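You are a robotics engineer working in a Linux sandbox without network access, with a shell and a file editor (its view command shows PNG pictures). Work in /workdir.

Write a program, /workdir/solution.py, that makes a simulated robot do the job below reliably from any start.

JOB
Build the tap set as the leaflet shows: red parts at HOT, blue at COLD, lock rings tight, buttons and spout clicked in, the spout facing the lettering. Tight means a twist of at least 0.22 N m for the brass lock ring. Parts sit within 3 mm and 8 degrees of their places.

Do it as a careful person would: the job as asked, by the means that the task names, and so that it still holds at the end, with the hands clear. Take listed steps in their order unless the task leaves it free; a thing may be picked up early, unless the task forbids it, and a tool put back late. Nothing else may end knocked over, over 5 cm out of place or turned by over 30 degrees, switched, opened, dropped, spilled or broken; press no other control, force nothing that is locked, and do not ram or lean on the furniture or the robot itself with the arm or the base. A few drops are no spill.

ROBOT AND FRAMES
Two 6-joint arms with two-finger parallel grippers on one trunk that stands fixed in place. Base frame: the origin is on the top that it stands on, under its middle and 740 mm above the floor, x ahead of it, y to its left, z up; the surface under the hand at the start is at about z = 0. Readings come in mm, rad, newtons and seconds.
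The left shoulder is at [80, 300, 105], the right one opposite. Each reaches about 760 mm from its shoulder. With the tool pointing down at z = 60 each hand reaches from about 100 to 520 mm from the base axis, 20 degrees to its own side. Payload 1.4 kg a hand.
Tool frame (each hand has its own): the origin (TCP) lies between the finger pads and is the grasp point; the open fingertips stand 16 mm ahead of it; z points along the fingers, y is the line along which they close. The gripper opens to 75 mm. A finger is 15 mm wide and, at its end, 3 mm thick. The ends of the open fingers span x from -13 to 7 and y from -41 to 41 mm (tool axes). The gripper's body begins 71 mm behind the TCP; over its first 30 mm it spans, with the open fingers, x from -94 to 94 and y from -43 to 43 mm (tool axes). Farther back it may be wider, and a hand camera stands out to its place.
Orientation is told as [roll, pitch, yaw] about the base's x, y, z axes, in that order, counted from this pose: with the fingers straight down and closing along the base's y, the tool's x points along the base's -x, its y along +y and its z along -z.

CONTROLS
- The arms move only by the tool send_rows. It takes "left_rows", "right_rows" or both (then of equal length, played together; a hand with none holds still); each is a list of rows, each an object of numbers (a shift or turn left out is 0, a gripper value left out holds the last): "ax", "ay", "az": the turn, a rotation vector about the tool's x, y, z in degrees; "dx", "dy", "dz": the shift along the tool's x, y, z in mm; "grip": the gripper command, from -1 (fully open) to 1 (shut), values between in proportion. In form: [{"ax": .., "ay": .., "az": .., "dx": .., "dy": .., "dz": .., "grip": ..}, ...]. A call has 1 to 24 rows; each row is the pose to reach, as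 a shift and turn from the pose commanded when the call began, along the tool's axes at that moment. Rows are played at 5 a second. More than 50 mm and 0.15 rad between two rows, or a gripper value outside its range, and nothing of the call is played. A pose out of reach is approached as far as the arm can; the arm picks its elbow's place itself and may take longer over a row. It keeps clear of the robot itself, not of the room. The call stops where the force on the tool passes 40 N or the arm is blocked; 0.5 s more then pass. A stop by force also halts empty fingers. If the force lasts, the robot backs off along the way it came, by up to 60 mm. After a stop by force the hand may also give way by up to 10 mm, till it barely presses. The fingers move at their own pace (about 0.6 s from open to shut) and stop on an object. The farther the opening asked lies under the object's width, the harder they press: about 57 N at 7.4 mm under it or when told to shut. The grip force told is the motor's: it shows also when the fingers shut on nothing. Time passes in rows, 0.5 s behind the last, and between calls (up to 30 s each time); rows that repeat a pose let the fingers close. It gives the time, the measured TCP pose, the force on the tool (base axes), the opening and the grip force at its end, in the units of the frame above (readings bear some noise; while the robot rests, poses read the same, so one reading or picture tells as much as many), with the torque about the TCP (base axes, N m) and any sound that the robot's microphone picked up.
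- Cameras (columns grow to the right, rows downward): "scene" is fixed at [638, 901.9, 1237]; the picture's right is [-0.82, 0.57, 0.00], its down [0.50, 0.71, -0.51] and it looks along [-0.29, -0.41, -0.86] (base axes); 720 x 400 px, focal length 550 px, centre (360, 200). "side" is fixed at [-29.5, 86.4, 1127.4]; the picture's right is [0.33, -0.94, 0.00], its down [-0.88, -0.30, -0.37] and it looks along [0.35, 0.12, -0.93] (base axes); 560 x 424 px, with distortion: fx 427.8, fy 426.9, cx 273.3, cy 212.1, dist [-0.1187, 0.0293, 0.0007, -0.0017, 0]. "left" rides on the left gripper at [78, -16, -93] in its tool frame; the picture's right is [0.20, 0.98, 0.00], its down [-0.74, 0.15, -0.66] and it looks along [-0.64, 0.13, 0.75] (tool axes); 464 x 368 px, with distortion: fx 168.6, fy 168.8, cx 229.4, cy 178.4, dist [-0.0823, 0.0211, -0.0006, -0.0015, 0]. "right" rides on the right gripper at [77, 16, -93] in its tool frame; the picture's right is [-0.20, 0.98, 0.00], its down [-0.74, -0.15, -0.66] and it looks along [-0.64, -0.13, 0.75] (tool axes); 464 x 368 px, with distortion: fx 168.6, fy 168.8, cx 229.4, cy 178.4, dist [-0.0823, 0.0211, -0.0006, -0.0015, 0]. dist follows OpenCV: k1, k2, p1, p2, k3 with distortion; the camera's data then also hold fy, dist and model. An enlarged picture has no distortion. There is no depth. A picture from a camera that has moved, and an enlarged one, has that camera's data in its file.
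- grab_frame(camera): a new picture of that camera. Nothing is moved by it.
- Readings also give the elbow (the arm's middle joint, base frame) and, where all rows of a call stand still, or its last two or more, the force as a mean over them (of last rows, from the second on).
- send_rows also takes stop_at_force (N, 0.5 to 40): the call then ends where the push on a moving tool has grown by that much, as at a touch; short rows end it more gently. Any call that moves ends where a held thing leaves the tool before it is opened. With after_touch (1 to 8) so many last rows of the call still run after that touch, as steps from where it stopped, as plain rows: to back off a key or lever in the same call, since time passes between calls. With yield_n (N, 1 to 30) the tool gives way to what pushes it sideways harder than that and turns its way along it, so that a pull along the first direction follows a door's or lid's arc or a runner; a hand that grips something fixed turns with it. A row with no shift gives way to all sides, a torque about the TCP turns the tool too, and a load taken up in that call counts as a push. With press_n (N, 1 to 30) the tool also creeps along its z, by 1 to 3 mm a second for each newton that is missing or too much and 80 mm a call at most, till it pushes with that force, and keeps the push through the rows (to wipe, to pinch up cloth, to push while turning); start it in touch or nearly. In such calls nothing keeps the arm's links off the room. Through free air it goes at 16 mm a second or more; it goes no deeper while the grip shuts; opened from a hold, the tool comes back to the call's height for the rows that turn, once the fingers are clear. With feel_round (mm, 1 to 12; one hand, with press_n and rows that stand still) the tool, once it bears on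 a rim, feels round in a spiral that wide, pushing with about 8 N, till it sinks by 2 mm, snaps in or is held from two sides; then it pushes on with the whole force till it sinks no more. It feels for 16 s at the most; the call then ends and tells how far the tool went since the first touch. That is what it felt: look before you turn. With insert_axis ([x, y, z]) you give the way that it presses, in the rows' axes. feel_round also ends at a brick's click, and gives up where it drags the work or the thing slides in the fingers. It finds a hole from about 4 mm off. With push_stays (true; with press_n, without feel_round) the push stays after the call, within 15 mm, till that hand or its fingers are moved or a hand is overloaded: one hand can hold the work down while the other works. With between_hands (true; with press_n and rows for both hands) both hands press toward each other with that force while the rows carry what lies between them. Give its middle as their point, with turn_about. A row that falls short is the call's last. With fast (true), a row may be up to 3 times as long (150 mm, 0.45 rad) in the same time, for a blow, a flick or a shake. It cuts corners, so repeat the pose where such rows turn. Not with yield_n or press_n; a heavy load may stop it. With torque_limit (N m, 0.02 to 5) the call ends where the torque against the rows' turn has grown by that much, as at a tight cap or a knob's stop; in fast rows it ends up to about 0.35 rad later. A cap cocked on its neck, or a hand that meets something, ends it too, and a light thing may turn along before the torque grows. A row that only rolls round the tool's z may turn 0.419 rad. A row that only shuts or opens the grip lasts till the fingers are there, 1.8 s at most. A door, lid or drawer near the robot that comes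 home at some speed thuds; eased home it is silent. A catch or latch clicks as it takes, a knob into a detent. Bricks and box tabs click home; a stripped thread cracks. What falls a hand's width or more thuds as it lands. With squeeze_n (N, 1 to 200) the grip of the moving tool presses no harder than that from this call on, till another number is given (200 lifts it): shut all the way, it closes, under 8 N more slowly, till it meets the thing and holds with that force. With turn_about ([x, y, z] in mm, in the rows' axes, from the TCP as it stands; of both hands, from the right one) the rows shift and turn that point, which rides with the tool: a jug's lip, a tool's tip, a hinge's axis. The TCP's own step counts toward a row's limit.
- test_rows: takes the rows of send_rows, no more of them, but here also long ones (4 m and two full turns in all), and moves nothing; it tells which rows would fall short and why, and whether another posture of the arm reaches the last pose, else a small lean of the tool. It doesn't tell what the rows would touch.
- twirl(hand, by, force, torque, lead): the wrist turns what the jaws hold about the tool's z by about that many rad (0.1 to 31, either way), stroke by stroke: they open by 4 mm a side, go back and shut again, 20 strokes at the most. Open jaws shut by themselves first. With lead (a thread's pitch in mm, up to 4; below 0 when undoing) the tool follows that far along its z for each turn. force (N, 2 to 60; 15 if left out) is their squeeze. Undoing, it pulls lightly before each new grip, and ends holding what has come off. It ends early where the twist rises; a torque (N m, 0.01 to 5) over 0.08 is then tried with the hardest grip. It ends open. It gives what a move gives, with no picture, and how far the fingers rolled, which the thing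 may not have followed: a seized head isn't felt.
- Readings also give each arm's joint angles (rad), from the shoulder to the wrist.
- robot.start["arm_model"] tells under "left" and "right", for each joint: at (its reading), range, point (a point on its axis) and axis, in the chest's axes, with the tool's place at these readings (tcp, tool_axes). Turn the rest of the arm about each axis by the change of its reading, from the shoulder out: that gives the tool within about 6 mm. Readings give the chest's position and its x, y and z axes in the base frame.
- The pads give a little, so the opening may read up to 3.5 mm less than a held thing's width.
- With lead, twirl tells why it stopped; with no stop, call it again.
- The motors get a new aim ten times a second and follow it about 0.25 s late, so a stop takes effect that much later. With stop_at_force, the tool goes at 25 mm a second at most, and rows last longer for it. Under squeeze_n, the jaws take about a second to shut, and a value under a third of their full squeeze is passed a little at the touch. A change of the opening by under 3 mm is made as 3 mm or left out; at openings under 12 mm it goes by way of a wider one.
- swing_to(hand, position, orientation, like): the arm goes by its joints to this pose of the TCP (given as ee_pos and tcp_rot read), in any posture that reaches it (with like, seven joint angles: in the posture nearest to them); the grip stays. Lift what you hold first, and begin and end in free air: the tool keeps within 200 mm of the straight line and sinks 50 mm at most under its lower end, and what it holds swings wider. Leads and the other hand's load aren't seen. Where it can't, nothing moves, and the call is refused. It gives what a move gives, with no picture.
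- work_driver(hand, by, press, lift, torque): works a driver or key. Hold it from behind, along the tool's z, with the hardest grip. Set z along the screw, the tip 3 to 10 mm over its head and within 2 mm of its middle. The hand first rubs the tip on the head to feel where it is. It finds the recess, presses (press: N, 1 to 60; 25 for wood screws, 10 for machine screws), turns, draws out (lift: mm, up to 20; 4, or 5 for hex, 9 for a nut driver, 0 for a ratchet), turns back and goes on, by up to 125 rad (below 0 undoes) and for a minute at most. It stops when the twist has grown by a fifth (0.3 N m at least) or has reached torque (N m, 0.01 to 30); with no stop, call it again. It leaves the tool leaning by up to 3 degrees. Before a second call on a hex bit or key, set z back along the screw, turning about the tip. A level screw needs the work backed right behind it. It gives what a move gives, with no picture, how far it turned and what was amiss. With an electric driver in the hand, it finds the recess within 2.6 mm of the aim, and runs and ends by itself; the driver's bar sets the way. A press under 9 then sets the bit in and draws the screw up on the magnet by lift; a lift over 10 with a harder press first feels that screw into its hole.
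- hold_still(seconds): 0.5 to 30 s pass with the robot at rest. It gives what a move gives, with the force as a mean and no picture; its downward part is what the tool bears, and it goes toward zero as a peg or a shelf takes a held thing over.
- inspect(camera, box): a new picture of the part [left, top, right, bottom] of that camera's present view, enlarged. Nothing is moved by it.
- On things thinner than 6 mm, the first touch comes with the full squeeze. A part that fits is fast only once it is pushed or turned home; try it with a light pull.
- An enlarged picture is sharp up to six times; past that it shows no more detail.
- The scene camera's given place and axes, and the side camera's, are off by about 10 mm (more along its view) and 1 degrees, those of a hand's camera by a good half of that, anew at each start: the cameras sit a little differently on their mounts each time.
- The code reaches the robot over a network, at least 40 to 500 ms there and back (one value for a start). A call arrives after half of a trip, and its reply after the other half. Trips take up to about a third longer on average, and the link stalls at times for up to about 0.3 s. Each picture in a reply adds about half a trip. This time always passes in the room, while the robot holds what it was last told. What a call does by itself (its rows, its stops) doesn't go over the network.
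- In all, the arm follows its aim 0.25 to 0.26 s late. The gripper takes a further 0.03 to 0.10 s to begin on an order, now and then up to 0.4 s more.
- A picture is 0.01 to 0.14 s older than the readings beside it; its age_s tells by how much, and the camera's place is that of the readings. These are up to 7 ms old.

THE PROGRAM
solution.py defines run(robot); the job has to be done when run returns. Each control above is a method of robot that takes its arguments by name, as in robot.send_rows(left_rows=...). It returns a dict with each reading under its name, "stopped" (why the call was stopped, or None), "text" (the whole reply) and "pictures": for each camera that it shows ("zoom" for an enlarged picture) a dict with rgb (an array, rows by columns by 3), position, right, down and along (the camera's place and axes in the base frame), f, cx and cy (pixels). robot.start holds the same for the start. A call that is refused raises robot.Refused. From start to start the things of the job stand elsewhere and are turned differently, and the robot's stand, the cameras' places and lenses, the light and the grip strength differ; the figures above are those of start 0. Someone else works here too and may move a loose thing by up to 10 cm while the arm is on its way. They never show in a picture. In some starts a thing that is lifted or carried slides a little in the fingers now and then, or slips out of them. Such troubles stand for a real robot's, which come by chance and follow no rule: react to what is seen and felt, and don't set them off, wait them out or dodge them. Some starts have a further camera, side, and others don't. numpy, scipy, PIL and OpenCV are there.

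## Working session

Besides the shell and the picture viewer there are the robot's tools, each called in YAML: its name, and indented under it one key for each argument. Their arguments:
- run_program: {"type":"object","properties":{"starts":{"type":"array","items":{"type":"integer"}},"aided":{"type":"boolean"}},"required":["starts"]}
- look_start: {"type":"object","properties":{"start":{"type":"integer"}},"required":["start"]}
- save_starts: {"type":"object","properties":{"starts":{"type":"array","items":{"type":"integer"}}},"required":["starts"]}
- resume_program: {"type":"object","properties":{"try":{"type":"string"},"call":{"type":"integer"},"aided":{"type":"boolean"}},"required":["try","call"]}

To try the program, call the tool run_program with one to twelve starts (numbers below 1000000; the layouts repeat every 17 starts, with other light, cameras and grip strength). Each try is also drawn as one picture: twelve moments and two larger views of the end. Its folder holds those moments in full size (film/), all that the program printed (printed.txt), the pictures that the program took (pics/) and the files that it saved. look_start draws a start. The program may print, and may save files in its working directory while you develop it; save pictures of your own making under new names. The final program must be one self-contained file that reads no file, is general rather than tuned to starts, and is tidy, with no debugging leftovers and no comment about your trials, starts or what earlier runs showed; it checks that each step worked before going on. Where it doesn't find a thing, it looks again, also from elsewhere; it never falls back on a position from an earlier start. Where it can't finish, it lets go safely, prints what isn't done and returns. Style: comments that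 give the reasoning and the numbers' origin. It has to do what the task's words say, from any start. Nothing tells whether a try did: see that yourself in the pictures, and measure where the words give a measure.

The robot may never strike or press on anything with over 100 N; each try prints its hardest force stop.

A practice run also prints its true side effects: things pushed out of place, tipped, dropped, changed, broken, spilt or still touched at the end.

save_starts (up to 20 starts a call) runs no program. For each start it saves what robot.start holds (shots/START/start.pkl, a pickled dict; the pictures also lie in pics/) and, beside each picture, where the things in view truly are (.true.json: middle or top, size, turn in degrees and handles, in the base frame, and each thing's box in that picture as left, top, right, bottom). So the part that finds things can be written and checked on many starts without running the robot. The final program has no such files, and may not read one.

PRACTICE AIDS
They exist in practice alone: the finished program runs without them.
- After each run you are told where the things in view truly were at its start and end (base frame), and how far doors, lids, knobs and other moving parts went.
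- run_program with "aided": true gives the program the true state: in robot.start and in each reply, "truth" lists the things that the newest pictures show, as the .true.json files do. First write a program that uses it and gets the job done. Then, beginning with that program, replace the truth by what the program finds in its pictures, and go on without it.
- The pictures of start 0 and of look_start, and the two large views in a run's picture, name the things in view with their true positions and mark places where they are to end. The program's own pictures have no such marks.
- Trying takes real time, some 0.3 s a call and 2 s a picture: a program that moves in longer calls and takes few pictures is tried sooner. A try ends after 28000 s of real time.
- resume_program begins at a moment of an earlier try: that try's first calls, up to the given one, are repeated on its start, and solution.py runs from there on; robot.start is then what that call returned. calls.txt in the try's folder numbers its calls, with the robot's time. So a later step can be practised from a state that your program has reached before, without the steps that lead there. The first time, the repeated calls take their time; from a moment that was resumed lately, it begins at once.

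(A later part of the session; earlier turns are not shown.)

```bash
cd /workdir; cat src/j_fit.py
```

```text
# ----------------------------------------------------------------------------------------------
# Fitting
# ----------------------------------------------------------------------------------------------

TIGHT, RING_TIGHT = 0.22, 4.5      # N m, as the job asks; mm of a tight ring over the deck


def well_down(kind, place):
    """Whether a part with this pose in a seat's frame has entered that seat."""
    return norm(place[:2, 3]) < 4 and place[2, 3] < kind.home + kind.proud and place[2, 2] > 0.99


def nearest_home(kind, place):
    """The right pose nearest to this one, both in a seat's frame, and whether the part counts as there. The
    limits are the job's 3 mm and 8 degrees, less about twice the error of the measurement."""
    homes = shift(z=RING_TIGHT if kind is RING else kind.home) @ kind.turns[:1 if kind is SPOUT else None]
    errors = gap(homes, place)
    best = norm(errors[:, 3:], axis=1).argmin()
    return homes[best], norm(errors[best, :2]) < 2.5 and errors[best, 2] < 2.2 and norm(errors[best, 3:5 + bool(kind.period)]) < 6


class Fitter(Picker):

    # -- looking

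    def look_at_seat(self, y):
        """A seat's frame as the main arm's camera sees it, from the deck and what is fitted there: close round the
        seat, or else farther along. The picture tells the tilt less well than the calibration does; where it
        tells little at all, that alone is used."""
        arm, seat = self.main, self.deck @ shift(y=y)
        for span in (45, 135):
            here = [thing for thing in self.things if thing.fitted and abs(gap(seat, thing.pose)[1]) < span]
            shape = sum((thing.shape.moved(inv(seat) @ thing.pose) for thing in here), DECK.moved(shift(y=-y)))
            points = carry(seat, [*grid((58, 14.5), (span, 15), (0, 1)), (0, 0, 68)])
            if arm.lens().inside(arm.lens().project(points)).mean() > 0.2:
                view = arm.zoom(box_round(arm.lens(), points, 2))
                others = [(thing.shape, arm.pose @ arm.held if thing is arm.load else thing.pose) for thing in self.things if thing not in here]
                fit = Fit(shape, seat, [view], [2, 2, 1.5, 0.06, 0.06, 0.4], (2.5, 1.5, 0.8, 0.4, 0.2), others)
                self.note('seat', Thing(Kind('seat', shape, 0), seat), view, fit)
                if fit.quality > GOOD_FIT and norm(gap(seat, fit.pose)[:3]) < 6:
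                    return fit.pose
        return seat

    def step_back(self, kind, y):
        """Take the main camera to a place near a seat from which it shows, at a slant, what may be on it."""
        arm, seat = self.main, self.deck @ shift(y=y)
        top = kind.home + kind.shape.high[2] + 3
        poses, seen = self.lookouts(arm, carry(seat, [(-40, 0, 3), (0, -40, 3), (0, 40, 3), (0, 0, max(top, 72)), (0, 0, max(top, 72) + 10)]))
        ways = (poses @ arm.mount)[:, :3, 3] - seat[:3, 3]
        self.travel(arm, poses[np.argmax(seen.mean(axis=1) ** 2 * np.minimum(angle(ways, UP), 35) / norm(ways, axis=1))])

    def look_on_seat(self, thing, frame, rise, spin):
        """The pose, in a seat's frame, of a part that may stand there up to 'rise' mm higher than it should, and up
        to 'spin' degrees turned from how it was last; None if it is not seen. The fit is held to the seat's
        axis, which makes the height and the turn the more exact."""
        arm, kind = self.main, thing.kind
        deepest = LOOSE_SPOUT if kind is SPOUT and not self.link.clicked else shift(z=RING_TIGHT if kind is RING else kind.home)
        turned = frame @ turn('z', heading((inv(frame) @ thing.pose)[:3, 0]))
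        guesses = turned @ turn('z', grid((spin * bool(kind.period), 5))[:, 0]) @ deepest
        view = zoom_on(arm, kind.shape, np.concatenate([guesses, shift(z=rise) @ guesses]), 6)
        others = [(DECK, frame @ shift(y=-gap(self.deck, frame)[1]))] + [(other.shape, other.pose) for other in self.things if other.fitted]
        if kind is SPOUT:      # it may be cocked any way about the seat's rim
            fit = likeliest_fit(kind.shape, shift(z=rise / 8) @ turned @ deepest, turned @ shift(z=8), np.array([0.5, 0.5, rise / 4, 2.5, 2.5, spin / 2]), view, others)
        else:
            fit = best_fit(kind.shape, guesses, np.outer(np.arange(-2, rise), UP), view, [0.3, 0.3, 2, 1.5, 1.5, 5], others=others, tries=3)
        self.note('on', Thing(kind, turned @ deepest), view, fit)
        place = inv(frame) @ fit.pose
        # The spout's outline is like nothing else; the round parts are told from what is under them by their colour.
        right = kind is SPOUT or appearance(view, kind.shape, fit.pose, others + view.own())[1] > 0.3
        return place if right and fit.quality > GOOD_FIT and place[2, 3] > deepest[2, 3] - 4 else None

    def confirm(self, thing, y):
        """Check that a part that has been let go sits at its place. One picture may mislead, so a fault is
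        believed only if it shows from two more places."""
        seat = self.deck @ shift(y=y)
        for again in range(3):
            if again or thing.kind is SPOUT:      # the spout is too large to be seen from right over it
                self.step_back(thing.kind, y)
            place = self.look_on_seat(thing, self.look_at_seat(y), 8, 8)
            if place is not None:
                home, there = nearest_home(thing.kind, place)
                self.log('confirm', gap(home, place))
                thing.pose, thing.fitted = seat @ (home if there else place), there
                if there:
                    return
        raise Trouble('the %s does not sit at its place' % thing.kind.name)

    # -- putting on

    def insert(self, y):
        """Bring the part in the main hand onto its seat. Returns the frame of the seat, turned as the part is."""
        arm, kind = self.main, self.main.load.kind
        bottom = kind.home + (2 if kind is SPOUT else -2)      # the spout must not click in yet
        for _ in range(4):
            costs = self.seat_costs(kind, y, inv(arm.held)[None], self.heights(arm))[0]
            if not np.isfinite(costs.min()):
                raise Trouble('the %s sits too badly in the fingers to be fitted' % kind.name)
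            turned = kind.turns[costs.argmin()]
            over = self.deck @ shift(y=y, z=kind.over) @ turned @ inv(arm.held)
            if norm(gap(arm.pose, over)[:3]) > 15:
                self.travel(arm, over)
            arm.settle(over, 1.5, 2)
            self.look_in_hand(arm)
            frame = self.look_at_seat(y) @ turned
            arm.reach(shift(z=kind.over - 4) @ frame @ inv(arm.held), 0.6)
            for radius in (1.5, 2.5, 3.5, None):
                height = self.lower(arm, frame, bottom)
                self.log('low', gap(frame, arm.pose @ arm.held))
                if height < kind.home + kind.proud:
                    return frame
                if radius:
                    self.wiggle(frame, height, radius)
            arm.glide(line(arm.pose, shift(z=kind.over - height) @ arm.pose, 7.0))
        raise Trouble('the %s does not go onto its seat' % kind.name)

    def wiggle(self, frame, height, radius):
        """Rub the part round on what it has caught on, with a light push, so that a chamfer leads it in."""
        arm, k = self.main, np.arange(1, 21)
        swell = np.minimum(np.minimum(k, 20 - k) / 4, 1)
        rounds = shift(radius * swell * np.cos(k * np.pi / 4), radius * swell * np.sin(k * np.pi / 4), height - 1)
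        twists = turn('z', (arm.load.kind is HANDLE) * 2.5 * radius * swell * np.sin(k * np.pi / 3))
        arm.glide(frame @ rounds @ twists @ inv(arm.held), push=3.0)

    def press(self, tool, frame, forces):
        """From this pose of the tool, push the part in the fingers straight down its seat, harder and harder till
        it clicks, and let go."""
        arm = self.main
        for force in forces:
            if not self.link.clicked:
                arm.glide([tool] * 2, push=[force - 2, force], point=frame[:3, 3])
                self.log('press', force, self.link.readings[arm.name + '_ft_force'], gap(frame, arm.pose @ arm.held))
        self.let_go(arm, HOVER, seat_opening(arm.load.kind))
        if not self.link.clicked:
            raise Trouble('it has not clicked in')

    def tighten(self, ring, y):
        """Screw a ring down in strokes about its own axis, then draw it tight by the wrist's torque."""
        arm, seat = self.main, self.deck @ shift(y=y)
        facings = heading(seat[:3, 3] - arm.base) + np.arange(112, -113, -8)      # clockwise from above
        tools = tool_at(np.tile(carry(seat, [0, 0, RING.home + 2 + TIP]), (len(facings), 1)), facings)
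        deepest = shift(z=RING_TIGHT - RING.home) @ tools
        heights, points = self.heights(arm, ring), hand_cloud(50)
        # A spout that stands in the block may leave the hand little room; then short strokes are the better.
        spare = sum(heights.clearance(deepest, points[points[:, 2] < -30], margin) > margin - 2 for margin in (2, 6, 10, 14))
        spare *= (arm.room(deepest) > 4) & (heights.clearance(deepest, points, 2) > 0)
        strokes = [np.arange(first, first + count) for count in range(4, 18) for first in range(len(spare) - count + 1)]
        stroke = max(strokes, key=lambda run: spare[run].min() ** 2 * (len(run) - 1.5 - 0.1 * abs(run.mean() - len(spare) // 2)))
        self.log('stroke', facings[stroke[[0, -1]]], spare[stroke].min())
        if not spare[stroke].min():
            raise Trouble('there is no room to turn the lock ring')
        arm.set_grip(50)
        self.travel(arm, shift(z=HOVER) @ tools[stroke[len(stroke) // 2]])
        seen = self.look_at_seat(y)
        arm.reach(shift(z=20) @ seen @ inv(seat) @ tools[stroke[len(stroke) // 2]], 1.5)
        tools, seat, turned = shift(*seen[:3, 3] - seat[:3, 3]) @ tools[stroke], seen, 0.0
        arm.reach(tools[len(tools) // 2], 1.5)
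        for _ in range(int(6 * 360 / (8 * len(tools) - 8))):      # the thread has a little over three turns
            sunk = shift(z=-min(turned / 360 * 1.5, RING.home - RING_TIGHT))      # its pitch is 1.5 mm
            about = shift(*seat[:3, 3])
            back = wrap(heading(-tools[0, :3, 0]) - heading(-arm.pose[:3, 0]))
            arm.follow(about @ turn('z', np.linspace(-back, 0, int(abs(back) / 8) + 2)[1:]) @ inv(about) @ sunk @ tools[0], 0)
            arm.reach(sunk @ tools[0], 1.5)
            arm.set_grip(0, squeeze_n=22)      # with this squeeze the pads slip before the thread is strained
            try:
                arm.glide(sunk @ tools[1:], push=2.0, torque_limit=0.2)
                turned += 8 * len(tools) - 8
                self.log('stroke', turned, self.link.readings[arm.name + '_torque'], arm.opening)
            except Stopped:
                self.log('stroke stopped', turned, self.link.readings[arm.name + '_torque'])
                arm.set_grip(50)
                arm.reach(sunk @ tools[len(tools) // 3], 1.0)
                if self.draw_tight(sunk @ tools[len(tools) // 3]):
                    return arm.reach(shift(z=25) @ arm.pose, 2.0)
            arm.set_grip(50)
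        raise Trouble('the lock ring does not get tight')

    def draw_tight(self, tool):
        """With the full grip, turn on by small steps till the twist is twice what is asked for, which leaves
        room for the wrist's friction of up to 0.1 N m in the reading."""
        arm, tight = self.main, False
        arm.set_grip(0, squeeze_n=FULL_GRIP)
        for degrees in np.arange(2, 31, 2):
            arm.glide([tool @ turn('z', degrees)])
            twist = self.link.readings[arm.name + '_torque'][2]
            self.log('tight', degrees, twist)
            tight = twist > 2 * TIGHT
            if tight:
                break
        arm.glide([arm.pose])
        arm.set_grip(50)
        return tight

    def turn_home(self, spout):
        """Take the spout, which stands loosely in its seat, from above, and turn it to the lettering in as many
        grips as that takes. Only then is it pushed home, since it no longer swivels once it has clicked."""
        arm = self.main
        for left in range(7, -1, -1):
            yaw = heading((inv(self.deck) @ spout.pose)[:3, 0])
            spout.pose = self.deck @ turn('z', yaw) @ LOOSE_SPOUT
            number, end = self.turning_grip(spout, yaw)
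            self.go_over(arm, spout, number)
            frame = self.look_at_seat(0.0)
            place = self.look_on_seat(spout, frame, 8, 20)
            if place is None:
                raise Trouble('the spout is not seen on its seat')
            if abs(wrap(heading(place[:3, 0]) - yaw)) > 10:      # it has swivelled, so the grip needs thinking over
                spout.pose = frame @ place
                continue
            self.close_on(arm, spout, frame @ place, number)
            # It clicks in only if it is upright within a degree or so.
            turns = np.linspace(yaw + wrap(heading(place[:3, 0]) - yaw), end, int(abs(yaw - end) / 5) + 2)
            cocked = norm(gap(turn('z', turns[0]) @ LOOSE_SPOUT, place)[2:5]) > 3      # then its turn is seen less well
            self.log('turn spout', yaw, turns[0], end, gap(turn('z', turns[0]) @ LOOSE_SPOUT, place), SPOUT.grips.after[number, :3, 3])
            tools = frame @ turn('z', turns) @ shift(z=max(place[2, 3], SPOUT.home + 2)) @ inv(arm.held)
            arm.glide([*line(arm.pose, tools[0], 2.5, 1.5), *tools[1:]])
            if end == 0 and not (cocked and left > 4):
                home = frame @ shift(z=SPOUT.home) @ inv(arm.held)
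                arm.reach(shift(z=2) @ home, 0.6)
                return self.press(home, frame, (8, 13, 18, 23, 28, 33))
            self.let_go(arm, HOVER, seat_opening(SPOUT))
        raise Trouble('the spout cannot be turned to the lettering')

    def turning_grip(self, spout, yaw):
        """The number of the grip that turns the spout farthest toward the lettering, and the turn that is left
        then. It is near the spigot's axis, since a push anywhere else would cock the spout."""
        arm, grips = self.main, SPOUT.grips
        numbers, costs = self.best_grips(arm, spout, 0.8 * norm(grips.after[:, :2, 3], axis=1))
        if not len(numbers):
            raise Trouble('the spout cannot be taken on its seat')
        picks = np.unique(np.round(np.geomspace(1, len(numbers), 400)).astype(int) - 1)
        turns = np.linspace(yaw, 0, int(abs(yaw) / 6) + 2)
        tools = self.deck @ turn('z', turns) @ shift(z=SPOUT.home) @ grips.after[numbers[picks], None]
        ways = self.pose_costs(arm, tools.reshape(-1, 4, 4), seat_opening(SPOUT), self.heights(arm, spout), (0, HOVER)).reshape(len(picks), -1)
        steps = np.maximum(np.cumprod(ways < 120, axis=1).sum(axis=1), 1)
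        best = np.argmin(costs[picks] + ways[np.arange(len(picks)), steps - 1].clip(0, 120) + 10 * (len(turns) - steps) + 60 * (steps < len(turns)))
        return numbers[picks[best]], turns[steps[best] - 1]

    # -- the job

    def seated(self, kind, y):
        """The part of this kind that an earlier attempt has left on this seat and that need not come off again."""
        for thing in self.things:
            place = inv(self.deck @ shift(y=y)) @ thing.pose
            if thing.kind is kind and well_down(kind, place):
                good = self.link.clicked if kind in BUTTONS else kind in (RING, SPOUT) or nearest_home(kind, place)[1]
                return thing if good else None

    def fit(self, kind, y):
        thing = self.seated(kind, y)
        if not thing:
            thing, self.link.sounds = self.fetch(kind, y), ''
            frame = self.insert(y)
            if kind in BUTTONS:
                self.press(self.main.pose, frame, (6, 10, 14, 19, 25))
            else:
                self.let_go(self.main, HOVER if kind is SPOUT else 25, seat_opening(kind))
        self.busy = self.main, thing
        if kind is RING:
            self.tighten(thing, y)
        if kind is SPOUT and not self.link.clicked:
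            self.turn_home(thing)
        self.confirm(thing, y)

    def free_hand(self, y):
        """After a mishap: get the hand empty and clear. Returns the part that it was dealing with, if the place
        of that is now in doubt."""
        for arm in self.arms:
            arm.anchor()
        if not self.busy:
            return None
        arm, thing = self.busy
        if arm.load and holds(arm) and not well_down(thing.kind, inv(self.deck @ shift(y=y)) @ arm.pose @ arm.held):
            return self.put_aside(arm)
        if arm.load and not holds(arm):      # it has slipped out, and lies somewhere below
            thing.pose, arm.load = thing.kind.grounded(arm.pose @ arm.held), None
        with contextlib.suppress(Stopped):      # the next route leads on from wherever the hand has got to
            self.let_go(arm, HOVER)
        return thing

    def find_again(self, thing, y):
        """Look for a part on its seat, if it was last near that, and else round its last place."""
        kind, seat = thing.kind, self.deck @ shift(y=y)
        if norm(gap(seat, thing.pose)[:2]) < 40:
            thing.pose = seat @ shift(z=kind.home) @ turn('z', heading((inv(seat) @ thing.pose)[:3, 0]))
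            for _ in range(3):
                self.step_back(kind, y)
                place = self.look_on_seat(thing, self.look_at_seat(y), kind.over - kind.home - 6, 45)
                if place is not None:
                    thing.pose = seat @ place
                    return
        self.search_anew(thing)

    def attempt(self, kind, y):
        self.busy, self.link.sounds = None, ''
        for again in range(8):
            try:
                doubtful = self.free_hand(y) if again else None
                if doubtful:
                    self.find_again(doubtful, y)
                self.log('STEP', kind.name, y)
                return self.fit(kind, y)
            except MISHAPS as trouble:
                print('%s: %s' % (kind.name, trouble))
                self.log('TROUBLE', trouble)
        with contextlib.suppress(*MISHAPS):
            self.free_hand(y)
        raise Trouble('the %s is not fitted, nor is any part that comes after it' % kind.name)

    def build(self):
        self.begin()
        self.search(14)
        if not self.hot_side:
            raise Trouble('the lettering is not seen')
        hot = SEAT_PITCH * np.sign(self.hot_side)
        self.log('hot', self.hot_side)
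        self.note('map', None, None, None)
        pairs = [VALVES, (RING, RING), (BELL, BELL), (HANDLE, HANDLE), BUTTONS]
        for kind, y in [step for pair in pairs for step in zip(pair, (hot, -hot))] + [(COLLAR, 0.0), (SPOUT, 0.0)]:
            self.attempt(kind, y)


def run(robot):
    job = Fitter(robot)
    try:
        job.build()
        print('The tap set is built.')
    except MISHAPS as trouble:
        print('Not done: %s.' % trouble)
    if job.main:
        job.go_to_look(job.main, job.parked(job.main))
```

```bash
cd /workdir; cat src/h_find.py
```

```text
# ----------------------------------------------------------------------------------------------
# Finding things
# ----------------------------------------------------------------------------------------------

COUNTS = {BLOCK: 1, SPOUT: 1, RED_VALVE: 1, BLUE_VALVE: 1, RING: 2, BELL: 2, HANDLE: 2, RED_BUTTON: 1, BLUE_BUTTON: 1, COLLAR: 1}


class Finder(Bench):

    def travel(self, arm, goal):
        """Take the hand, with its load, to a pose; the other arm gets out of the way first."""
        self.park(self.other(arm))
        self.route(arm, goal)

    def park(self, arm):
        if norm(gap(arm.pose, self.parked(arm))[:3]) > 30:
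            self.route(arm, self.parked(arm))

    def go_to_look(self, arm, goal):
        """Whether the hand has got to a pose for looking. There are always other such poses to try."""
        try:
            self.travel(arm, goal)
        except Trouble as trouble:
            self.log('NO LOOK', trouble)
            return False
        return True

    def route(self, arm, goal):
        points = hand_cloud(round(arm.opening))[::3]
        if arm.load:
            points = np.vstack([points, carry(arm.held, cloud(arm.load.shape, arm.load.shape.radius / 4))])
        arm.sag *= 0.5 ** (norm(gap(arm.pose, goal)[:3]) / 150)      # the sag differs from place to place
        arm.follow(plan_route(arm, goal, self.heights(arm), points), 3)

    # -- the beginning

    def begin(self):
        """Raise the hands, find the deck and the leaflet, and calibrate both arms on the deck."""
        calibration = Calibration(self.arms)
        for arm in self.arms:
            arm.follow(line(arm.pose, shift(z=45) @ arm.pose @ turn('y', -10)), 0)
            for facing, lean in ((0, 30), (-20, 45), (-40, 20)):      # dark things behind the fingers can hide them
                arm.follow(arm.joint_way(arm.pose, arm.around(facing, 230, 230, lean)), 3)
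                if calibration.see_fingers(arm):
                    break
            else:
                raise Trouble('the %s camera does not show its fingers' % arm.name)
        self.find_deck(calibration)
        self.choose(min(self.arms, key=lambda arm: norm(arm.base - calibration.deck[:3, 3])))
        main, helper = self.main, self.other(self.main)
        # These poses spread the joints over the range in which the work is done; the hand stays over the deck.
        for x, y, z, lean, spin, aside in ((-70, 0, 170, 25, 0, 0), (-40, -80, 125, 15, 35, 0), (-50, 80, 125, 15, -35, 10),
                                           (-90, 0, 115, 0, 0, -12), (-20, 0, 150, 30, -30, -15), (-20, 60, 140, 25, 40, 15),
                                           (-60, -60, 110, 8, -20, 15), (-10, 0, 110, 15, 0, 0)):
            point = carry(calibration.deck, [x, y, z])
            self.see_deck(calibration, main, tool_at(point, heading(point - main.base) + spin, lean) @ turn('x', aside))
        self.see_leaflet()
        for arm in (main, helper):
            for _ in range(5):
                self.see_deck(calibration, arm, self.new_posture(calibration, arm))
        self.log('deck', self.deck[:3, 3], heading(self.deck[:3, 0]), *(arm.errors for arm in self.arms))

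    def new_posture(self, calibration, arm):
        """A pose that shows the deck well, with the joints as unlike those of the earlier sightings as may be."""
        poses, seen = self.lookouts(arm, carry(self.deck, grid((45, 45), (130, 65), (0, 1)) + 3 * UP))
        earlier = arm.joints(np.array([arm.first] + [read for owner, read, *_ in calibration.sightings if owner is arm]))
        novelty = norm((arm.joints(poses)[:, None] - earlier) * [1.5, 1, 1, 1, 1, 0.4], axis=-1).min(axis=1)
        return poses[np.argmax(novelty * np.minimum(seen.mean(axis=1), 0.6) ** 2)]

    def find_deck(self, calibration):
        for (facing, reach, z, lean), arm in itertools.product(((0, 230, 230, 30), (-25, 230, 230, 30), (0, 180, 180, 12), (-45, 200, 200, 20)), self.arms):
            arm.follow(arm.joint_way(arm.pose, arm.around(facing, reach, z, lean)), 3)
            view = arm.look()
            # Before the calibration, the camera's place is known to some 10 mm and 3 degrees.
            fits = [Fit(DECK, guess, [view], [10, 10, 10, 3, 3, 3], (5, 4, 3, 2, 1, 0.5, 0.3)) for guess in deck_guesses(view)]
            fits = [fit for fit in fits if fit.quality > 0.6 and fit.pose[0, 0] > 0]      # the lettering is on the near side
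            arm.follow(arm.joint_way(arm.pose, self.parked(arm)), 0)
            if fits:
                calibration.add(view, finest(fits))
                self.deck = calibration.deck
                return
        raise Trouble('the deck is not found')

    def see_deck(self, calibration, arm, pose):
        """Add a sighting of the deck from this pose, each half of it in a picture of its own."""
        if arm.room(pose) < 3 or not self.go_to_look(arm, pose):
            return
        points = cloud(DECK, 10.0)
        halves = [carry(self.deck, points[side * points[:, 1] > -10]) for side in (1, -1)]
        views = [arm.zoom(box_round(arm.lens(), half)) for half in halves if arm.lens().inside(arm.lens().project(half)).any()]
        if views:
            # An arm's first sighting may be off by 4 degrees of its wrist, so it begins with a search.
            guess = self.deck
            if not any(sighting[0] is arm for sighting in calibration.sightings):
                offsets = grid((48, 3), (48, 3), (0, 1)) @ views[0].pose[:3, :3].T
                guess = shift(*offsets[sum(edge_scores(DECK, guess, offsets, view, 4.0, view.own()) for view in views).argmax()]) @ guess
            fit = Fit(DECK, guess, views, [5, 5, 5, 2, 2, 2], (4, 2, 1, 0.5, 0.3, 0.2))
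            self.note('deck', Thing(Kind('deck', DECK, 0), self.deck), views[0], fit)
            if fit.quality > GOOD_FIT:
                calibration.add(views[0], fit)
                self.deck = calibration.deck
                self.hot_side += sum(lettering(view, fit.pose) for view in views)

    def see_leaflet(self):
        arm, covers = self.main, []
        for turned in (20, -20, 0, 40, -40):
            facing = heading(self.deck[:3, 3] - arm.base) * arm.side + turned
            arm.follow(arm.joint_way(arm.pose, arm.around(facing, 250, 220, 25)), 3)
            covers.append(self.cover(arm.look()))
            if len(covers) > 1:
                pose, contrast = find_leaflet(covers, self.deck)
                self.log('leaflet', pose[:3, 3], heading(pose[:3, 0]), contrast)
                if contrast > 0.15:
                    break
        self.things.append(Thing(LEAFLET, pose))

    # -- the search

    def cover(self, view, without=None):
        return Cover(view, self.standing(without) + view.own()[:1] + [limb for arm in self.arms for limb in arm.limbs(arm.pose)])

    def missing(self):
        return [kind for kind, count in COUNTS.items() if sum(thing.kind is kind for thing in self.things) < count]

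    def within_reach(self, points):
        """The part of the table that is searched: round the main arm, and up to the other arm's foot."""
        near = [norm(points[..., :2] - arm.base[:2], axis=-1) < 660 for arm in self.arms]
        return (near[0] | near[1]) & (points[..., 0] > -45) & (points[..., 1] * self.main.side > -345) & (points[..., 1] * self.main.side < 790)

    def search(self, looks, fallen=False, near=None):
        """Look round till nothing is missing, each time from where most is seen of what is least known. A thing
        that was lost is first looked for near its last place; if it has fallen, it may lie any way up, and also
        on the deck or the block."""
        spots = grid((700, 30), (900, 30), (0, 1))
        spots = spots[self.within_reach(spots)]
        spots = np.vstack([spots + 8 * UP, spots + 120 * UP])
        wanted = (spots[:, 2] < 50) * (1.0 if near is None else 0.02 + closeness(spots, near, 90))
        for _ in range(looks):
            if not self.missing():
                break
            choices = [(arm, *self.lookouts(arm, spots)) for arm in self.arms]
            gains = [seen @ wanted * (1.0 if arm is self.main else 0.7) for arm, _, seen in choices]
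            k = int(gains[1].max() > gains[0].max())
            arm, poses, seen = choices[k]
            if self.go_to_look(arm, poses[gains[k].argmax()]):
                wanted *= 1 - 0.8 * seen[gains[k].argmax()]
                for place in self.scan(arm, fallen):
                    wanted += 0.3 * closeness(spots, place, 45)
        self.lost = [thing for thing in self.lost if thing.kind in self.missing()]

    def lookouts(self, arm, spots):
        """Many safe poses for looking, and for each how well it shows each spot, from 0 to 1."""
        heights = self.heights(arm)
        # The helping arm is not swung outward, where the table ends. Unseen things may stand 140 mm high.
        poses = arm.around(*RANDOM.uniform([-70, 130, 150, 5, -110], [110 if arm is self.main else 5, 420, 300, 45, 110], (1000, 5)).T)
        poses = poses[arm.room(poses) > 6]
        hands = carry(poses, hand_cloud(75)[::3])
        poses = poses[np.min(hands[..., 2] - np.maximum(heights.at(hands, 24) + 25, 155), axis=1) > 0]
        cameras = poses @ arm.mount
        x, y, z = np.moveaxis(carry(inv(cameras), spots), -1, 0)
        far = np.sqrt(x * x + y * y + z * z)
        seen = (np.abs(x) < 1.1 * z) & (y < -0.03 * z) & (y > -0.85 * z)      # the half of the picture that is free of the fingers
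        seen = seen * np.clip((620 - far) / 250, 0, 1) * np.clip((cameras[:, 2, 3:] / far - 0.42) / 0.3, 0, 1)
        return poses, seen * heights.shows(cameras[:, :3, 3], spots)

    def scan(self, arm, fallen):
        """Look closely at all that is neither known nor bare in this arm's view. Returns the places of coloured
        patches that remain unexplained."""
        view, riddles = arm.look(), []
        self.note('scan', view, None, None)
        if BLOCK in self.missing():
            self.see_block(arm, view)
        for holder in [thing for thing in self.things if thing.kind is BLOCK]:
            self.see_spout(arm, view, spouts_in(holder.pose), HOLE_FLOOR, 0.4)
        for level in (0.0, DECK_HEIGHT, BLOCK.shape.high[2]) if fallen else (0.0,):
            ground, bare = self.bare(view, level)
            odd = oddities(view, bare) * bare if bare.sum() > 100 else np.zeros(1)
            for _ in range(20):
                strength = cv2.GaussianBlur(odd, (0, 0), 3.0)
                if strength.max() < 0.2 or not self.missing():
                    break
                at = np.unravel_index(strength.argmax(), strength.shape)
                if self.identify(arm, view, unit(ground[at] - view.eye), level, fallen):
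                    odd *= self.bare(view, level)[1]
                elif np.abs(tones(view)[at][0]) > 0.3:
                    riddles.append(ground[at])
                odd *= norm(ground - ground[at], axis=-1) > 28
        return riddles

    def bare(self, view, level):
        """Each pixel's place at this level, and whether nothing but a surface there is expected in it."""
        pixels = np.moveaxis(np.indices(view.size[::-1])[::-1], 0, -1).astype(float)
        ground = view.at_height(pixels, level)
        steep = (norm(ground - view.eye, axis=-1) < 2.3 * (view.eye[2] - level)) & (pixels[..., 1] < view.centre[1] + 25)
        flat = np.abs(Heights(self.standing()).at(ground, 2) - level) < 3
        return ground, steep & flat & self.within_reach(ground) & self.cover(view).shows(ground, pixels)

    def see_block(self, arm, wide):
        places, widths = blobs(wide, coloured(wide, WOOD) & self.bare(wide, 0.0)[1], 20.0)
        if len(widths) and widths.max() > 70:
            place = places[widths.argmax()]
            view = arm.zoom(box_round(wide, place + grid((115, 115), (115, 115), (0, 1)), 0))
            self.accept(view, [(BLOCK, find_resting(BLOCK, BLOCK.rests[0], view, unit(place - view.eye), 0.0, self.near(place), 42.0))], 0.0)

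    def see_spout(self, arm, wide, poses, level, spread=1.0):
        if SPOUT not in self.missing():
            return False
        heights = Heights(self.standing())
        poses, score = find_spout(self.cover(wide), heights, poses, spread)
        self.log('spout score', score)
        if score < 0.4 or not wide.inside(wide.project(carry(poses[0], SPOUT.shape.middle))):
            return False
        view = zoom_on(arm, SPOUT.shape, poses[0], 15)
        return self.accept(view, [(SPOUT, refit_spout(self.cover(view), heights, poses[0], self.near(poses[0, :3, 3])))], level)

    def near(self, place, without=None):
        return [(shape, pose) for shape, pose in self.standing(without) if norm(carry(pose, shape.middle) - place) < shape.radius + 150]

    def identify(self, arm, wide, ray, level, fallen):
        """Find out which of the missing things lies on this ray, if any."""
        place = wide.on_ray(ray, level + 15)
        view, others = arm.zoom(box_round(wide, place + grid((45, 45), (45, 45), (30, 30)), 0)), self.near(place)
        self.note('seed', view, (ray, level, [k.name for k in self.missing()]), None)
        close = np.zeros(view.size[::-1], np.uint8)
        cv2.circle(close, view.project(place).astype(int), int(42 * view.scale(place)), 1, -1)
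        shown = {m for m in (RED, BLUE, BRASS, GOLD, CHROME) if np.sum(coloured(view, m) * close) > 15 * view.scale(place) ** 2}
        kinds = [kind for kind in self.missing() if kind is not SPOUT and shown >= set(kind.shape.materials)]
        fits = [(kind, find_resting(kind, rest, view, ray, level, others)) for kind in kinds for rest in kind.rests[:None if fallen else 1]]
        return self.accept(view, fits, level, fallen) or self.see_spout(arm, wide, spouts_on(wide, ray), 0.0)

    def accept(self, view, fits, level, fallen=False):
        """Add the best of these (kind, fit) to the known things, if both its edges and its colours are right.
        It has to fit better if much of it is hidden, or if it is large, as more chance edges lie about it then."""
        for kind, fit in sorted(fits, key=lambda pair: -pair[1].quality):
            share, colours = appearance(view, kind.shape, fit.pose, self.near(fit.pose[:3, 3]) + view.own())
            self.note('try', Thing(kind, fit.pose), view, fit, colours, share)
            if fit.quality > GOOD_FIT + 0.13 * (kind in (SPOUT, BLOCK) or share < 0.7) and colours > 0.3 and share > 0.4:
                self.things.append(Thing(kind, kind.seen_resting(fit.pose, view.eye, level), fallen))
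                self.log('FOUND', kind.name, self.things[-1].middle)
                return True
        return False

    def search_anew(self, thing):
        """Look for a part, any way up, round its last place. The block may have been moved together with a spout
        that stood in it."""
        gone = [thing] + [other for other in self.things if other.kind is BLOCK and thing.kind is SPOUT]
        self.things, self.busy = [other for other in self.things if other not in gone], None
        self.lost += gone
        self.search(8, True, thing.middle)

    def loose(self, kind, seat):
        """The part of this kind to be fitted next: the one nearest to its seat."""
        for looks, fallen in ((0, False), (8, False), (8, True)):
            self.search(looks, fallen)
            found = [thing for thing in self.things if thing.kind is kind and not thing.fitted]
            if found:
                return min(found, key=lambda thing: norm(thing.middle - seat[:3, 3]))
        raise Trouble('no loose %s is found' % kind.name)

    def note(self, *values): pass

    def log(self, *values): pass


def closeness(spots, place, reach):
    return np.exp(-0.5 * (norm(spots[:, :2] - place[:2], axis=1) / reach) ** 2)


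def oddities(view, bare):
    """From 0 to 1, how much each pixel differs from the bare surface round it. Chrome shows by its
    highlights only, and shadows, which are darker but keep their tint, do not count."""
    levels = tones(view) - np.median(tones(view)[bare], axis=0)
    levels[~bare] = 0
    around = cv2.medianBlur(np.clip(levels[..., 2] * 80 + 128, 0, 255).astype(np.uint8), 51) / 80 - 1.6
    odd = np.maximum(np.hypot(levels[..., 0], 1.5 * levels[..., 1]) - 0.15, levels[..., 2] - around - 0.12)
    return np.clip(odd / 0.2, 0, 1).astype(np.float32)
```

```bash
cd /workdir; cat src/c_fit.py src/f_search.py
```

```text
# ----------------------------------------------------------------------------------------------
# Fitting a shape to the edges in pictures
# ----------------------------------------------------------------------------------------------

GOOD_FIT = 0.42      # the share of a shape's edges that a right fit finds is 0.5 to 0.8, a wrong one mostly under 0.35
RANDOM = np.random.default_rng(0)


def slopes(view):
    """The picture's change along its columns and rows, in lightness and two colour channels."""
    if not hasattr(view, 'slopes'):
        lab = cv2.cvtColor(view.rgb.astype(np.float32) / 255, cv2.COLOR_RGB2Lab)
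        lab = cv2.GaussianBlur(lab, (0, 0), 0.9)
        view.slopes = [cv2.Sobel(lab, cv2.CV_32F, dx, 1 - dx, ksize=3) / 8 for dx in (1, 0)]
        view.grain = np.median(norm(view.slopes[0][::3, ::3], axis=-1))
    return view.slopes


def sample(image, pixels):
    flat = pixels.reshape(-1, 1, 2).astype(np.float32)
    parts = [cv2.remap(image, flat[k:k + 30000], None, cv2.INTER_LINEAR) for k in range(0, len(flat), 30000)]
    return np.concatenate(parts).reshape(pixels.shape[:-1] + image.shape[2:])


def look_up(view, image, pixels, *layer):
    column, row = np.moveaxis(np.clip(np.round(pixels), 0, view.size - 1).astype(int), -1, 0)
    return image[(*layer, row, column)]


def contrast(view, pixels, normals):
    """From 0 to 1: how clearly an edge with this normal runs through these pixels (None: through each)."""
    gx, gy = (g if pixels is None else sample(g, pixels) for g in slopes(view))
    nx, ny = normals[..., :1], normals[..., 1:]
    across, along = (np.sqrt(np.einsum('...i,...i', g, g)) for g in (gx * nx + gy * ny, gy * nx - gx * ny))
    clear = np.maximum(across - along - 1.5 * view.grain, 0)
    return clear / (clear + 2.0), across      # 2 Lab units a pixel: a weak but plain edge


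def in_sight(view, points, others):
    """Which points lie in the picture and behind none of the others, given as (shape, pose)."""
    seen = view.inside(view.project(points))
    for shape, pose in others:
        back = inv(pose)
        seen[seen] = ~shape.hides(carry(back, view.eye), carry(back, points[seen]))
    return seen


def edge_normals(view, points, tangents):
    pixels = view.project(points)
    t = unit(view.project(points + 0.1 * tangents) - pixels)
    return pixels, np.stack([-t[..., 1], t[..., 0]], axis=-1)


class Marks:
    """A shape's edges as one view should show them, and the picture's edges near each of them."""

    def __init__(self, shape, pose, view, reach, others=()):
        self.view = view
        spacing = max(2.5 / view.scale(carry(pose, shape.middle)), shape.radius / 45)
        numbers, along = shape.edges(carry(inv(pose), view.eye), spacing)
        seen = in_sight(view, carry(pose, shape.marks(numbers, along)[0]), others)
        self.numbers, self.along, self.spacing = numbers[seen], along[seen], spacing
        self.points, tangents = shape.marks(self.numbers, self.along)
        world = carry(pose, self.points)
        self.pixels, self.normals = edge_normals(view, world, tangents @ pose[:3, :3].T)
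        self.scale = view.focal[0] / ((world - view.eye) @ view.pose[:3, 2])      # pixels a millimetre
        self.spread = np.hypot(reach * self.scale, 0.6)[:, None]
        self.offsets = self.strength = np.zeros((0, 1))
        if seen.any():
            span = min(3 * self.spread.max(), 40.0)
            steps = np.arange(-span, span, 0.7)
            clear, slope = contrast(view, self.pixels[:, None] + steps[:, None] * self.normals[:, None], self.normals[:, None])
            a, b, c = slope[:, :-2], slope[:, 1:-1], slope[:, 2:]
            self.offsets = steps[1:-1] + 0.7 * np.clip((a - c) / np.minimum(2 * (a - 2 * b + c), -1e-6), -0.5, 0.5)
            self.strength = np.where((b > a) & (b >= c), clear[:, 1:-1], 0)

    def moves(self, pose, points=None):
        """How far each mark crosses its edge, in pixels, when the shape takes this pose."""
        world = carry(pose, self.points if points is None else points)
        return np.sum((self.view.project(world) - self.pixels) * self.normals, axis=-1)

    def match(self, moves):
        """For each mark the mean offset of the edges near it, and from 0 to 1 how sure that match is."""
        weights = self.strength * np.exp(-0.5 * ((self.offsets - moves[:, None]) / self.spread) ** 2)
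        total = weights.sum(axis=1)
        return (weights * self.offsets).sum(axis=1) / (total + 1e-9), total / (total + 0.15)

    @property
    def weights(self):
        # Marks within some 3 mm share their errors: 0.1 mm of the shape and 0.4 pixels of the picture.
        return min(self.spacing / 3, 1) / ((0.1 * self.scale) ** 2 + 0.4 ** 2)


class Fit:
    """The pose in which a shape's edges lie on those of the pictures, near a guess.

    slack gives the guess's errors (3 mm and 3 degrees along the shape's own axes, or a 6 x 6 matrix of
    their inverse covariance); reaches the distances in mm over which edges are matched, pass by pass.
    """

    def __init__(self, shape, guess, views, slack, reaches=(1.5, 0.8, 0.4, 0.2), others=(), past_hand=True):
        prior = np.diag(1 / np.square(slack)) if np.ndim(slack) == 1 else slack
        nudges = np.array([step(v) for v in 0.05 * np.eye(6)])
        self.pose = guess
        for reach in reaches:
            self.marks = [Marks(shape, self.pose, view, reach, [*others, *view.own() * past_hand]) for view in views]
            jacobians = [m.moves(self.pose @ nudges).T / 0.05 for m in self.marks]
            x, back = np.zeros(6), gap(self.pose, guess)
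            for _ in range(6):
                self.information, pull, hits = np.zeros((6, 6)), prior @ back, []
                for m, J in zip(self.marks, jacobians):
                    offsets, sure = m.match(J @ x)
                    weighted = J.T * sure * m.weights
                    self.information += weighted @ J
                    pull += weighted @ offsets
                    hits.append(sure)
                x = np.linalg.solve(self.information + prior, pull)
            self.pose = self.pose @ step(x)
        hits = np.concatenate(hits)
        self.count, self.quality = len(hits), hits.sum() / (len(hits) + 5)
        self.errors = np.sqrt(np.diag(inv(self.information + prior)))


def finest(fits):
    return max(fits, key=lambda fit: fit.quality)


def edge_scores(shape, pose, offsets, view, tolerance, others=()):
    """For each shift of the pose (mm, base axes): the mean contrast within a tolerance (mm) of its edges."""
    scale = view.scale(carry(pose, shape.middle))
    points, tangents = shape.marks(*shape.edges(carry(inv(pose), view.eye), max(3 / scale, shape.radius / 20)))
    seen = in_sight(view, carry(pose, points), others)
    points = carry(pose, points[seen])
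    normals = edge_normals(view, points, tangents[seen] @ pose[:3, :3].T)[1]
    sectors = np.round(heading(normals) / 22.5).astype(int) % 8
    pixels = view.project(points + offsets[:, None])
    values = look_up(view, edge_maps(view, int(min(tolerance * scale, 12))), pixels, sectors) * view.inside(pixels)
    return values.sum(axis=1) / (len(points) + 5)


def best_fit(shape, guesses, offsets, view, slack, tolerance=0.8, others=(), tries=2):
    """The best of the fits that begin where the guesses, shifted by the offsets, meet the most edges."""
    found = []
    for guess in guesses:
        scores = edge_scores(shape, guess, offsets, view, tolerance, [*others, *view.own()])
        found.append((scores.max(), shift(*offsets[scores.argmax()]) @ guess))
    reaches = tolerance * np.array([1.6, 1.0, 0.6])
    starts = sorted(found, key=lambda pair: -pair[0])[:tries]
    return finest(Fit(shape, pose, [view], slack, (*reaches, 0.3, 0.2), others) for _, pose in starts)


def likeliest_fit(shape, guess, about, spread, view, others=()):
    """The best fit near a guess that may be off by a step of about this spread at the frame 'about'. Fits are
    begun at random, farther out if none is good; a pose that is less likely has to fit better."""
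    to_shape = lever(inv(about) @ guess)
    slack, fits = inv(to_shape @ np.diag(spread) ** 2 @ to_shape.T), []

    def merit(fit):
        return fit.quality - 0.035 * norm(gap(about, fit.pose @ inv(guess) @ about) / spread)

    for width in (1.0, 2.0, 3.5):
        for size in np.linspace(0, width, int(20 + shape.radius)):
            start = about @ step(RANDOM.normal(size=6) * spread * size) @ inv(about) @ guess
            fits.append(Fit(shape, start, [view], slack, shape.radius ** 0.5 * np.array([0.35, 0.2, 0.1, 0.05]), others))
        if max(fits, key=merit).quality > GOOD_FIT + 0.13:
            break
    return Fit(shape, max(fits, key=merit).pose, [view], slack, (0.5, 0.3, 0.2), others)


def edge_maps(view, radius):
    """For eight directions of an edge, the best contrast within this many pixels."""
    maps = view.__dict__.setdefault('edge_maps', {})
    if 0 not in maps:
        normals = turn('z', np.arange(8) * 22.5)[:, :2, 0].astype(np.float32)
        maps[0] = np.array([contrast(view, None, normal)[0] for normal in normals])
    if radius not in maps:
        disc = cv2.getStructuringElement(cv2.MORPH_ELLIPSE, (2 * radius + 1,) * 2)
        maps[radius] = np.array([cv2.dilate(m, disc) for m in maps[0]])
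    return maps[radius]


def grid(*spans):
    """All combinations of the values from -extent to extent, for each (extent, spacing)."""
    return np.array(list(itertools.product(*(np.arange(-(e // s), e // s + 1) * s for e, s in spans))), float)
# ----------------------------------------------------------------------------------------------
# Telling things in pictures
# ----------------------------------------------------------------------------------------------

def climb(score, poses, about, spread):
    """The best poses, best first, that random steps lead to from these. The steps turn about a point of the
    shape and shrink from the given spread; score(poses, size) is told their size, from 1 down."""
    scores = score(poses, 1.0)
    for kept, size in ((400, 1.0), (300, 0.8), (150, 0.6), (80, 0.45), (40, 0.3), (20, 0.2), (10, 0.12)):
        steps = RANDOM.normal(size=(kept, 6000 // kept, 6)) * spread * size
        steps[:, 0] = 0
        tried = poses[np.argsort(-scores)[:kept], None] @ shift(*about) @ step(steps) @ shift(*-np.array(about))
        scores = score(tried.reshape(-1, 4, 4), size).reshape(kept, -1)
        poses, scores = tried[np.arange(kept), scores.argmax(axis=1)], scores.max(axis=1)
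    return poses[np.argsort(-scores)]


def deck_guesses(view):
    """Poses of the deck for any three brass patches that stand evenly in a row."""
    places, widths = blobs(view, coloured(view, BRASS) & (tones(view)[..., 0] > 0.6), DECK_HEIGHT + 7)
    places = places[(widths > 16) & (widths < 42) & (norm(places - view.eye, axis=1) < 600)]
    for (a, b), c, half in itertools.product(itertools.combinations(places, 2), places, (90, 270)):
        if abs(norm(a - b) - 2 * SEAT_PITCH) < 40 and norm(c - (a + b) / 2) < 12:
            yield shift(*((a + b + c) / 3 - 7 * UP)) @ turn('z', heading(b - a) + half)


def lettering(view, deck):
    """Above 0 if the lettering in front of the outer seats is red toward the deck's +y and blue toward its -y."""
    marks, total = grid((8, 1), (12, 1), (0, 1)) + [-44, 0, 0], 0
    for side in (1, -1):
        pixels = view.project(carry(deck @ shift(y=side * SEAT_PITCH), marks))
        red, blue = (np.sum(look_up(view, coloured(view, colour), pixels) * view.inside(pixels)) for colour in (RED, BLUE))
        total += side * (red - blue)
    return total


def find_leaflet(covers, deck):
    """The leaflet stands behind the deck and is much lighter than the table: its pose and that contrast,
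    from pairs of points just inside and outside its foot and the lower parts of its sides."""
    x, slope = np.linspace(-195, 195, 14), np.array([0, 0.575, 0.818])
    pairs = [((u, -96.5, 0) + 9 * slope, (u, -106, 0)) for u in x]
    pairs += [((side * 201, -96.5, 0) + up * slope, (side * 219, -96.5, 0) + up * slope) for side in (-1, 1) for up in (15, 30, 45, 60, 75, 90)]

    def score(poses, size):
        points, total = carry(poses, np.reshape(pairs, (-1, 3))), 0
        for cover in covers:
            pixels = cover.view.project(points)
            light, seen = look_up(cover.view, tones(cover.view)[..., 2], pixels), cover.shows(points, pixels)
            total += np.mean(np.clip(light[:, ::2] - light[:, 1::2], -0.3, 0.3) * seen[:, ::2] * seen[:, 1::2], axis=1)
        return total / len(covers)

    x, y, yaw = RANDOM.uniform([140, -450, -130], [480, 450, -50], (30000, 3)).T
    best = climb(score, shift(deck[0, 3] + x, deck[1, 3] + y) @ turn('z', yaw), (0, -96.5, 0), [25, 5, 0, 0, 0, 2.5])[0]
    return best, score(best[None], 0)[0]


TUBE = np.concatenate([shift(z=[5, 14, 34, 47, 60, 73]), along_spout(np.arange(5, 145, 19)), along_spout(SPOUT_ARC) @ shift(z=[4, 10])])
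TUBE_RADII = np.r_[8.9, 8.9, [10.5] * 12, 12, 12]


def spouts_on(view, ray, count=50000):
    """Poses of the spout with some part of its tube on this ray, lying flat or leaning on something."""
    yaws, rolls = RANDOM.uniform(0, 360, (2, count))
    rolls = np.where(np.arange(count) % 3, rolls, rolls // 180 * 180 + RANDOM.normal(0, 8, count))
    poses = turn('z', yaws) @ turn('x', RANDOM.normal(90, 14, count)) @ turn('z', rolls)
    points = carry(poses, TUBE[:, :3, 3])
    anchors = points[np.arange(count), RANDOM.integers(len(TUBE), size=count)]
    heights = anchors[:, 2] - points[..., 2].min(axis=1) + 9 + RANDOM.exponential(4, count)
    return shift(*(view.on_ray(ray, heights) - anchors).T) @ poses


def spouts_in(holder, count=3000):
    """Poses of the spout standing in one of the block's three holes."""
    holes = shift(y=RANDOM.choice([-68, 0, 68], count), z=HOLE_FLOOR) @ turn('z', RANDOM.uniform(0, 360, count))
    return holder @ holes @ step(RANDOM.normal(size=(count, 6)) * [3, 3, 1, 2, 2, 0])


def find_spout(cover, heights, poses, spread=1.0):
    """The best poses of the spout near these, and the score of the first: edges along both sides of its
    tube, gold at both its ends, and none of it inside the table or another thing."""
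    view = cover.view
    gold = coloured(view, GOLD).astype(np.float32)

    def score(poses, size):
        points = carry(poses, TUBE[:, :3, 3])
        scale = view.scale(np.median(points[:, 8], axis=0))
        sight = unit(points - view.eye)
        aside = np.cross(TUBE[:, :3, 2] @ np.swapaxes(poses[:, :3, :3], 1, 2), sight)
        one, other = (view.project(points + side * TUBE_RADII[:, None] * unit(aside)) for side in (1, -1))
        sectors, middles = np.round(heading(one - other) / 22.5).astype(int) % 8, (one + other) / 2
        maps, seen = edge_maps(view, int(min(3.5 * size * scale + 0.5, 12))), cover.shows(points, middles)
        a, b = look_up(view, maps, one, sectors), look_up(view, maps, other, sectors)
        colour = np.where(seen, look_up(view, cv2.GaussianBlur(gold, (0, 0), (2 + 3 * size) * scale), middles), 0.25)
        # Seen end-on, or with one leg behind the other, several places on the tube would claim the same pixels.
        edges = np.mean(np.where(seen, (a + b + np.minimum(a, b)) / 3, 0.15) * norm(aside, axis=-1), axis=1)
        apart = np.clip(np.abs(np.sum(poses[:, :3, 1] * sight[:, 8], axis=1)) / 0.3, 0.5, 1)
        floors = heights.at(points, 0) * (np.arange(len(TUBE)) > 1)      # the spigot may stand in a hole
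        free = points[..., 2] - floors - TUBE_RADII
        misplaced = 0.08 * np.clip(-free - 5, 0, 15).mean(axis=1) + 0.01 * np.maximum(free.min(axis=1) - 8, 0)
        return apart * (edges + 0.3 * colour[:, [0, 1, -2, -1]].mean(axis=1)) - 0.1 * colour[:, 3:-3].mean(axis=1) - misplaced

    poses = climb(score, poses, SPOUT.shape.middle, spread * np.array([4, 6, 4, 6, 4, 6]))
    return poses, score(poses[:1], 0.12)[0]


def refit_spout(cover, heights, guess, others):
    """The best fit of the spout within some 10 mm and 10 degrees of a guess."""
    about = shift(*SPOUT.shape.middle)
    poses = find_spout(cover, heights, guess @ about @ step(RANDOM.normal(size=(8000, 6)) * 5) @ inv(about), 0.6)[0]
    return finest(Fit(SPOUT.shape, pose, [cover.view], [4] * 6, (2, 1.2, 0.7, 0.4), others) for pose in poses[:3])


def find_resting(kind, rest, view, ray, level, others, span=21.0):
    """The best fit of a thing that rests in this way on a surface, with its middle near this ray."""
    place = view.on_ray(ray, level + carry(rest, kind.shape.middle)[2])
    period = kind.period if abs(rest[2, 2]) > 0.99 else 360
    guesses = shift(*place[:2], level) @ turn('z', np.arange(0, period or 1, 6 if kind is BLOCK else 10)) @ rest
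    stride = span / 14
    tilt = 1.0 if rest[2, 2] > 0.99 else 4.0
    return best_fit(kind.shape, guesses, grid((span, stride), (span, stride), (0, 1)), view, [3, 3, 3, tilt, tilt, 5], 0.8 * stride, others)
```

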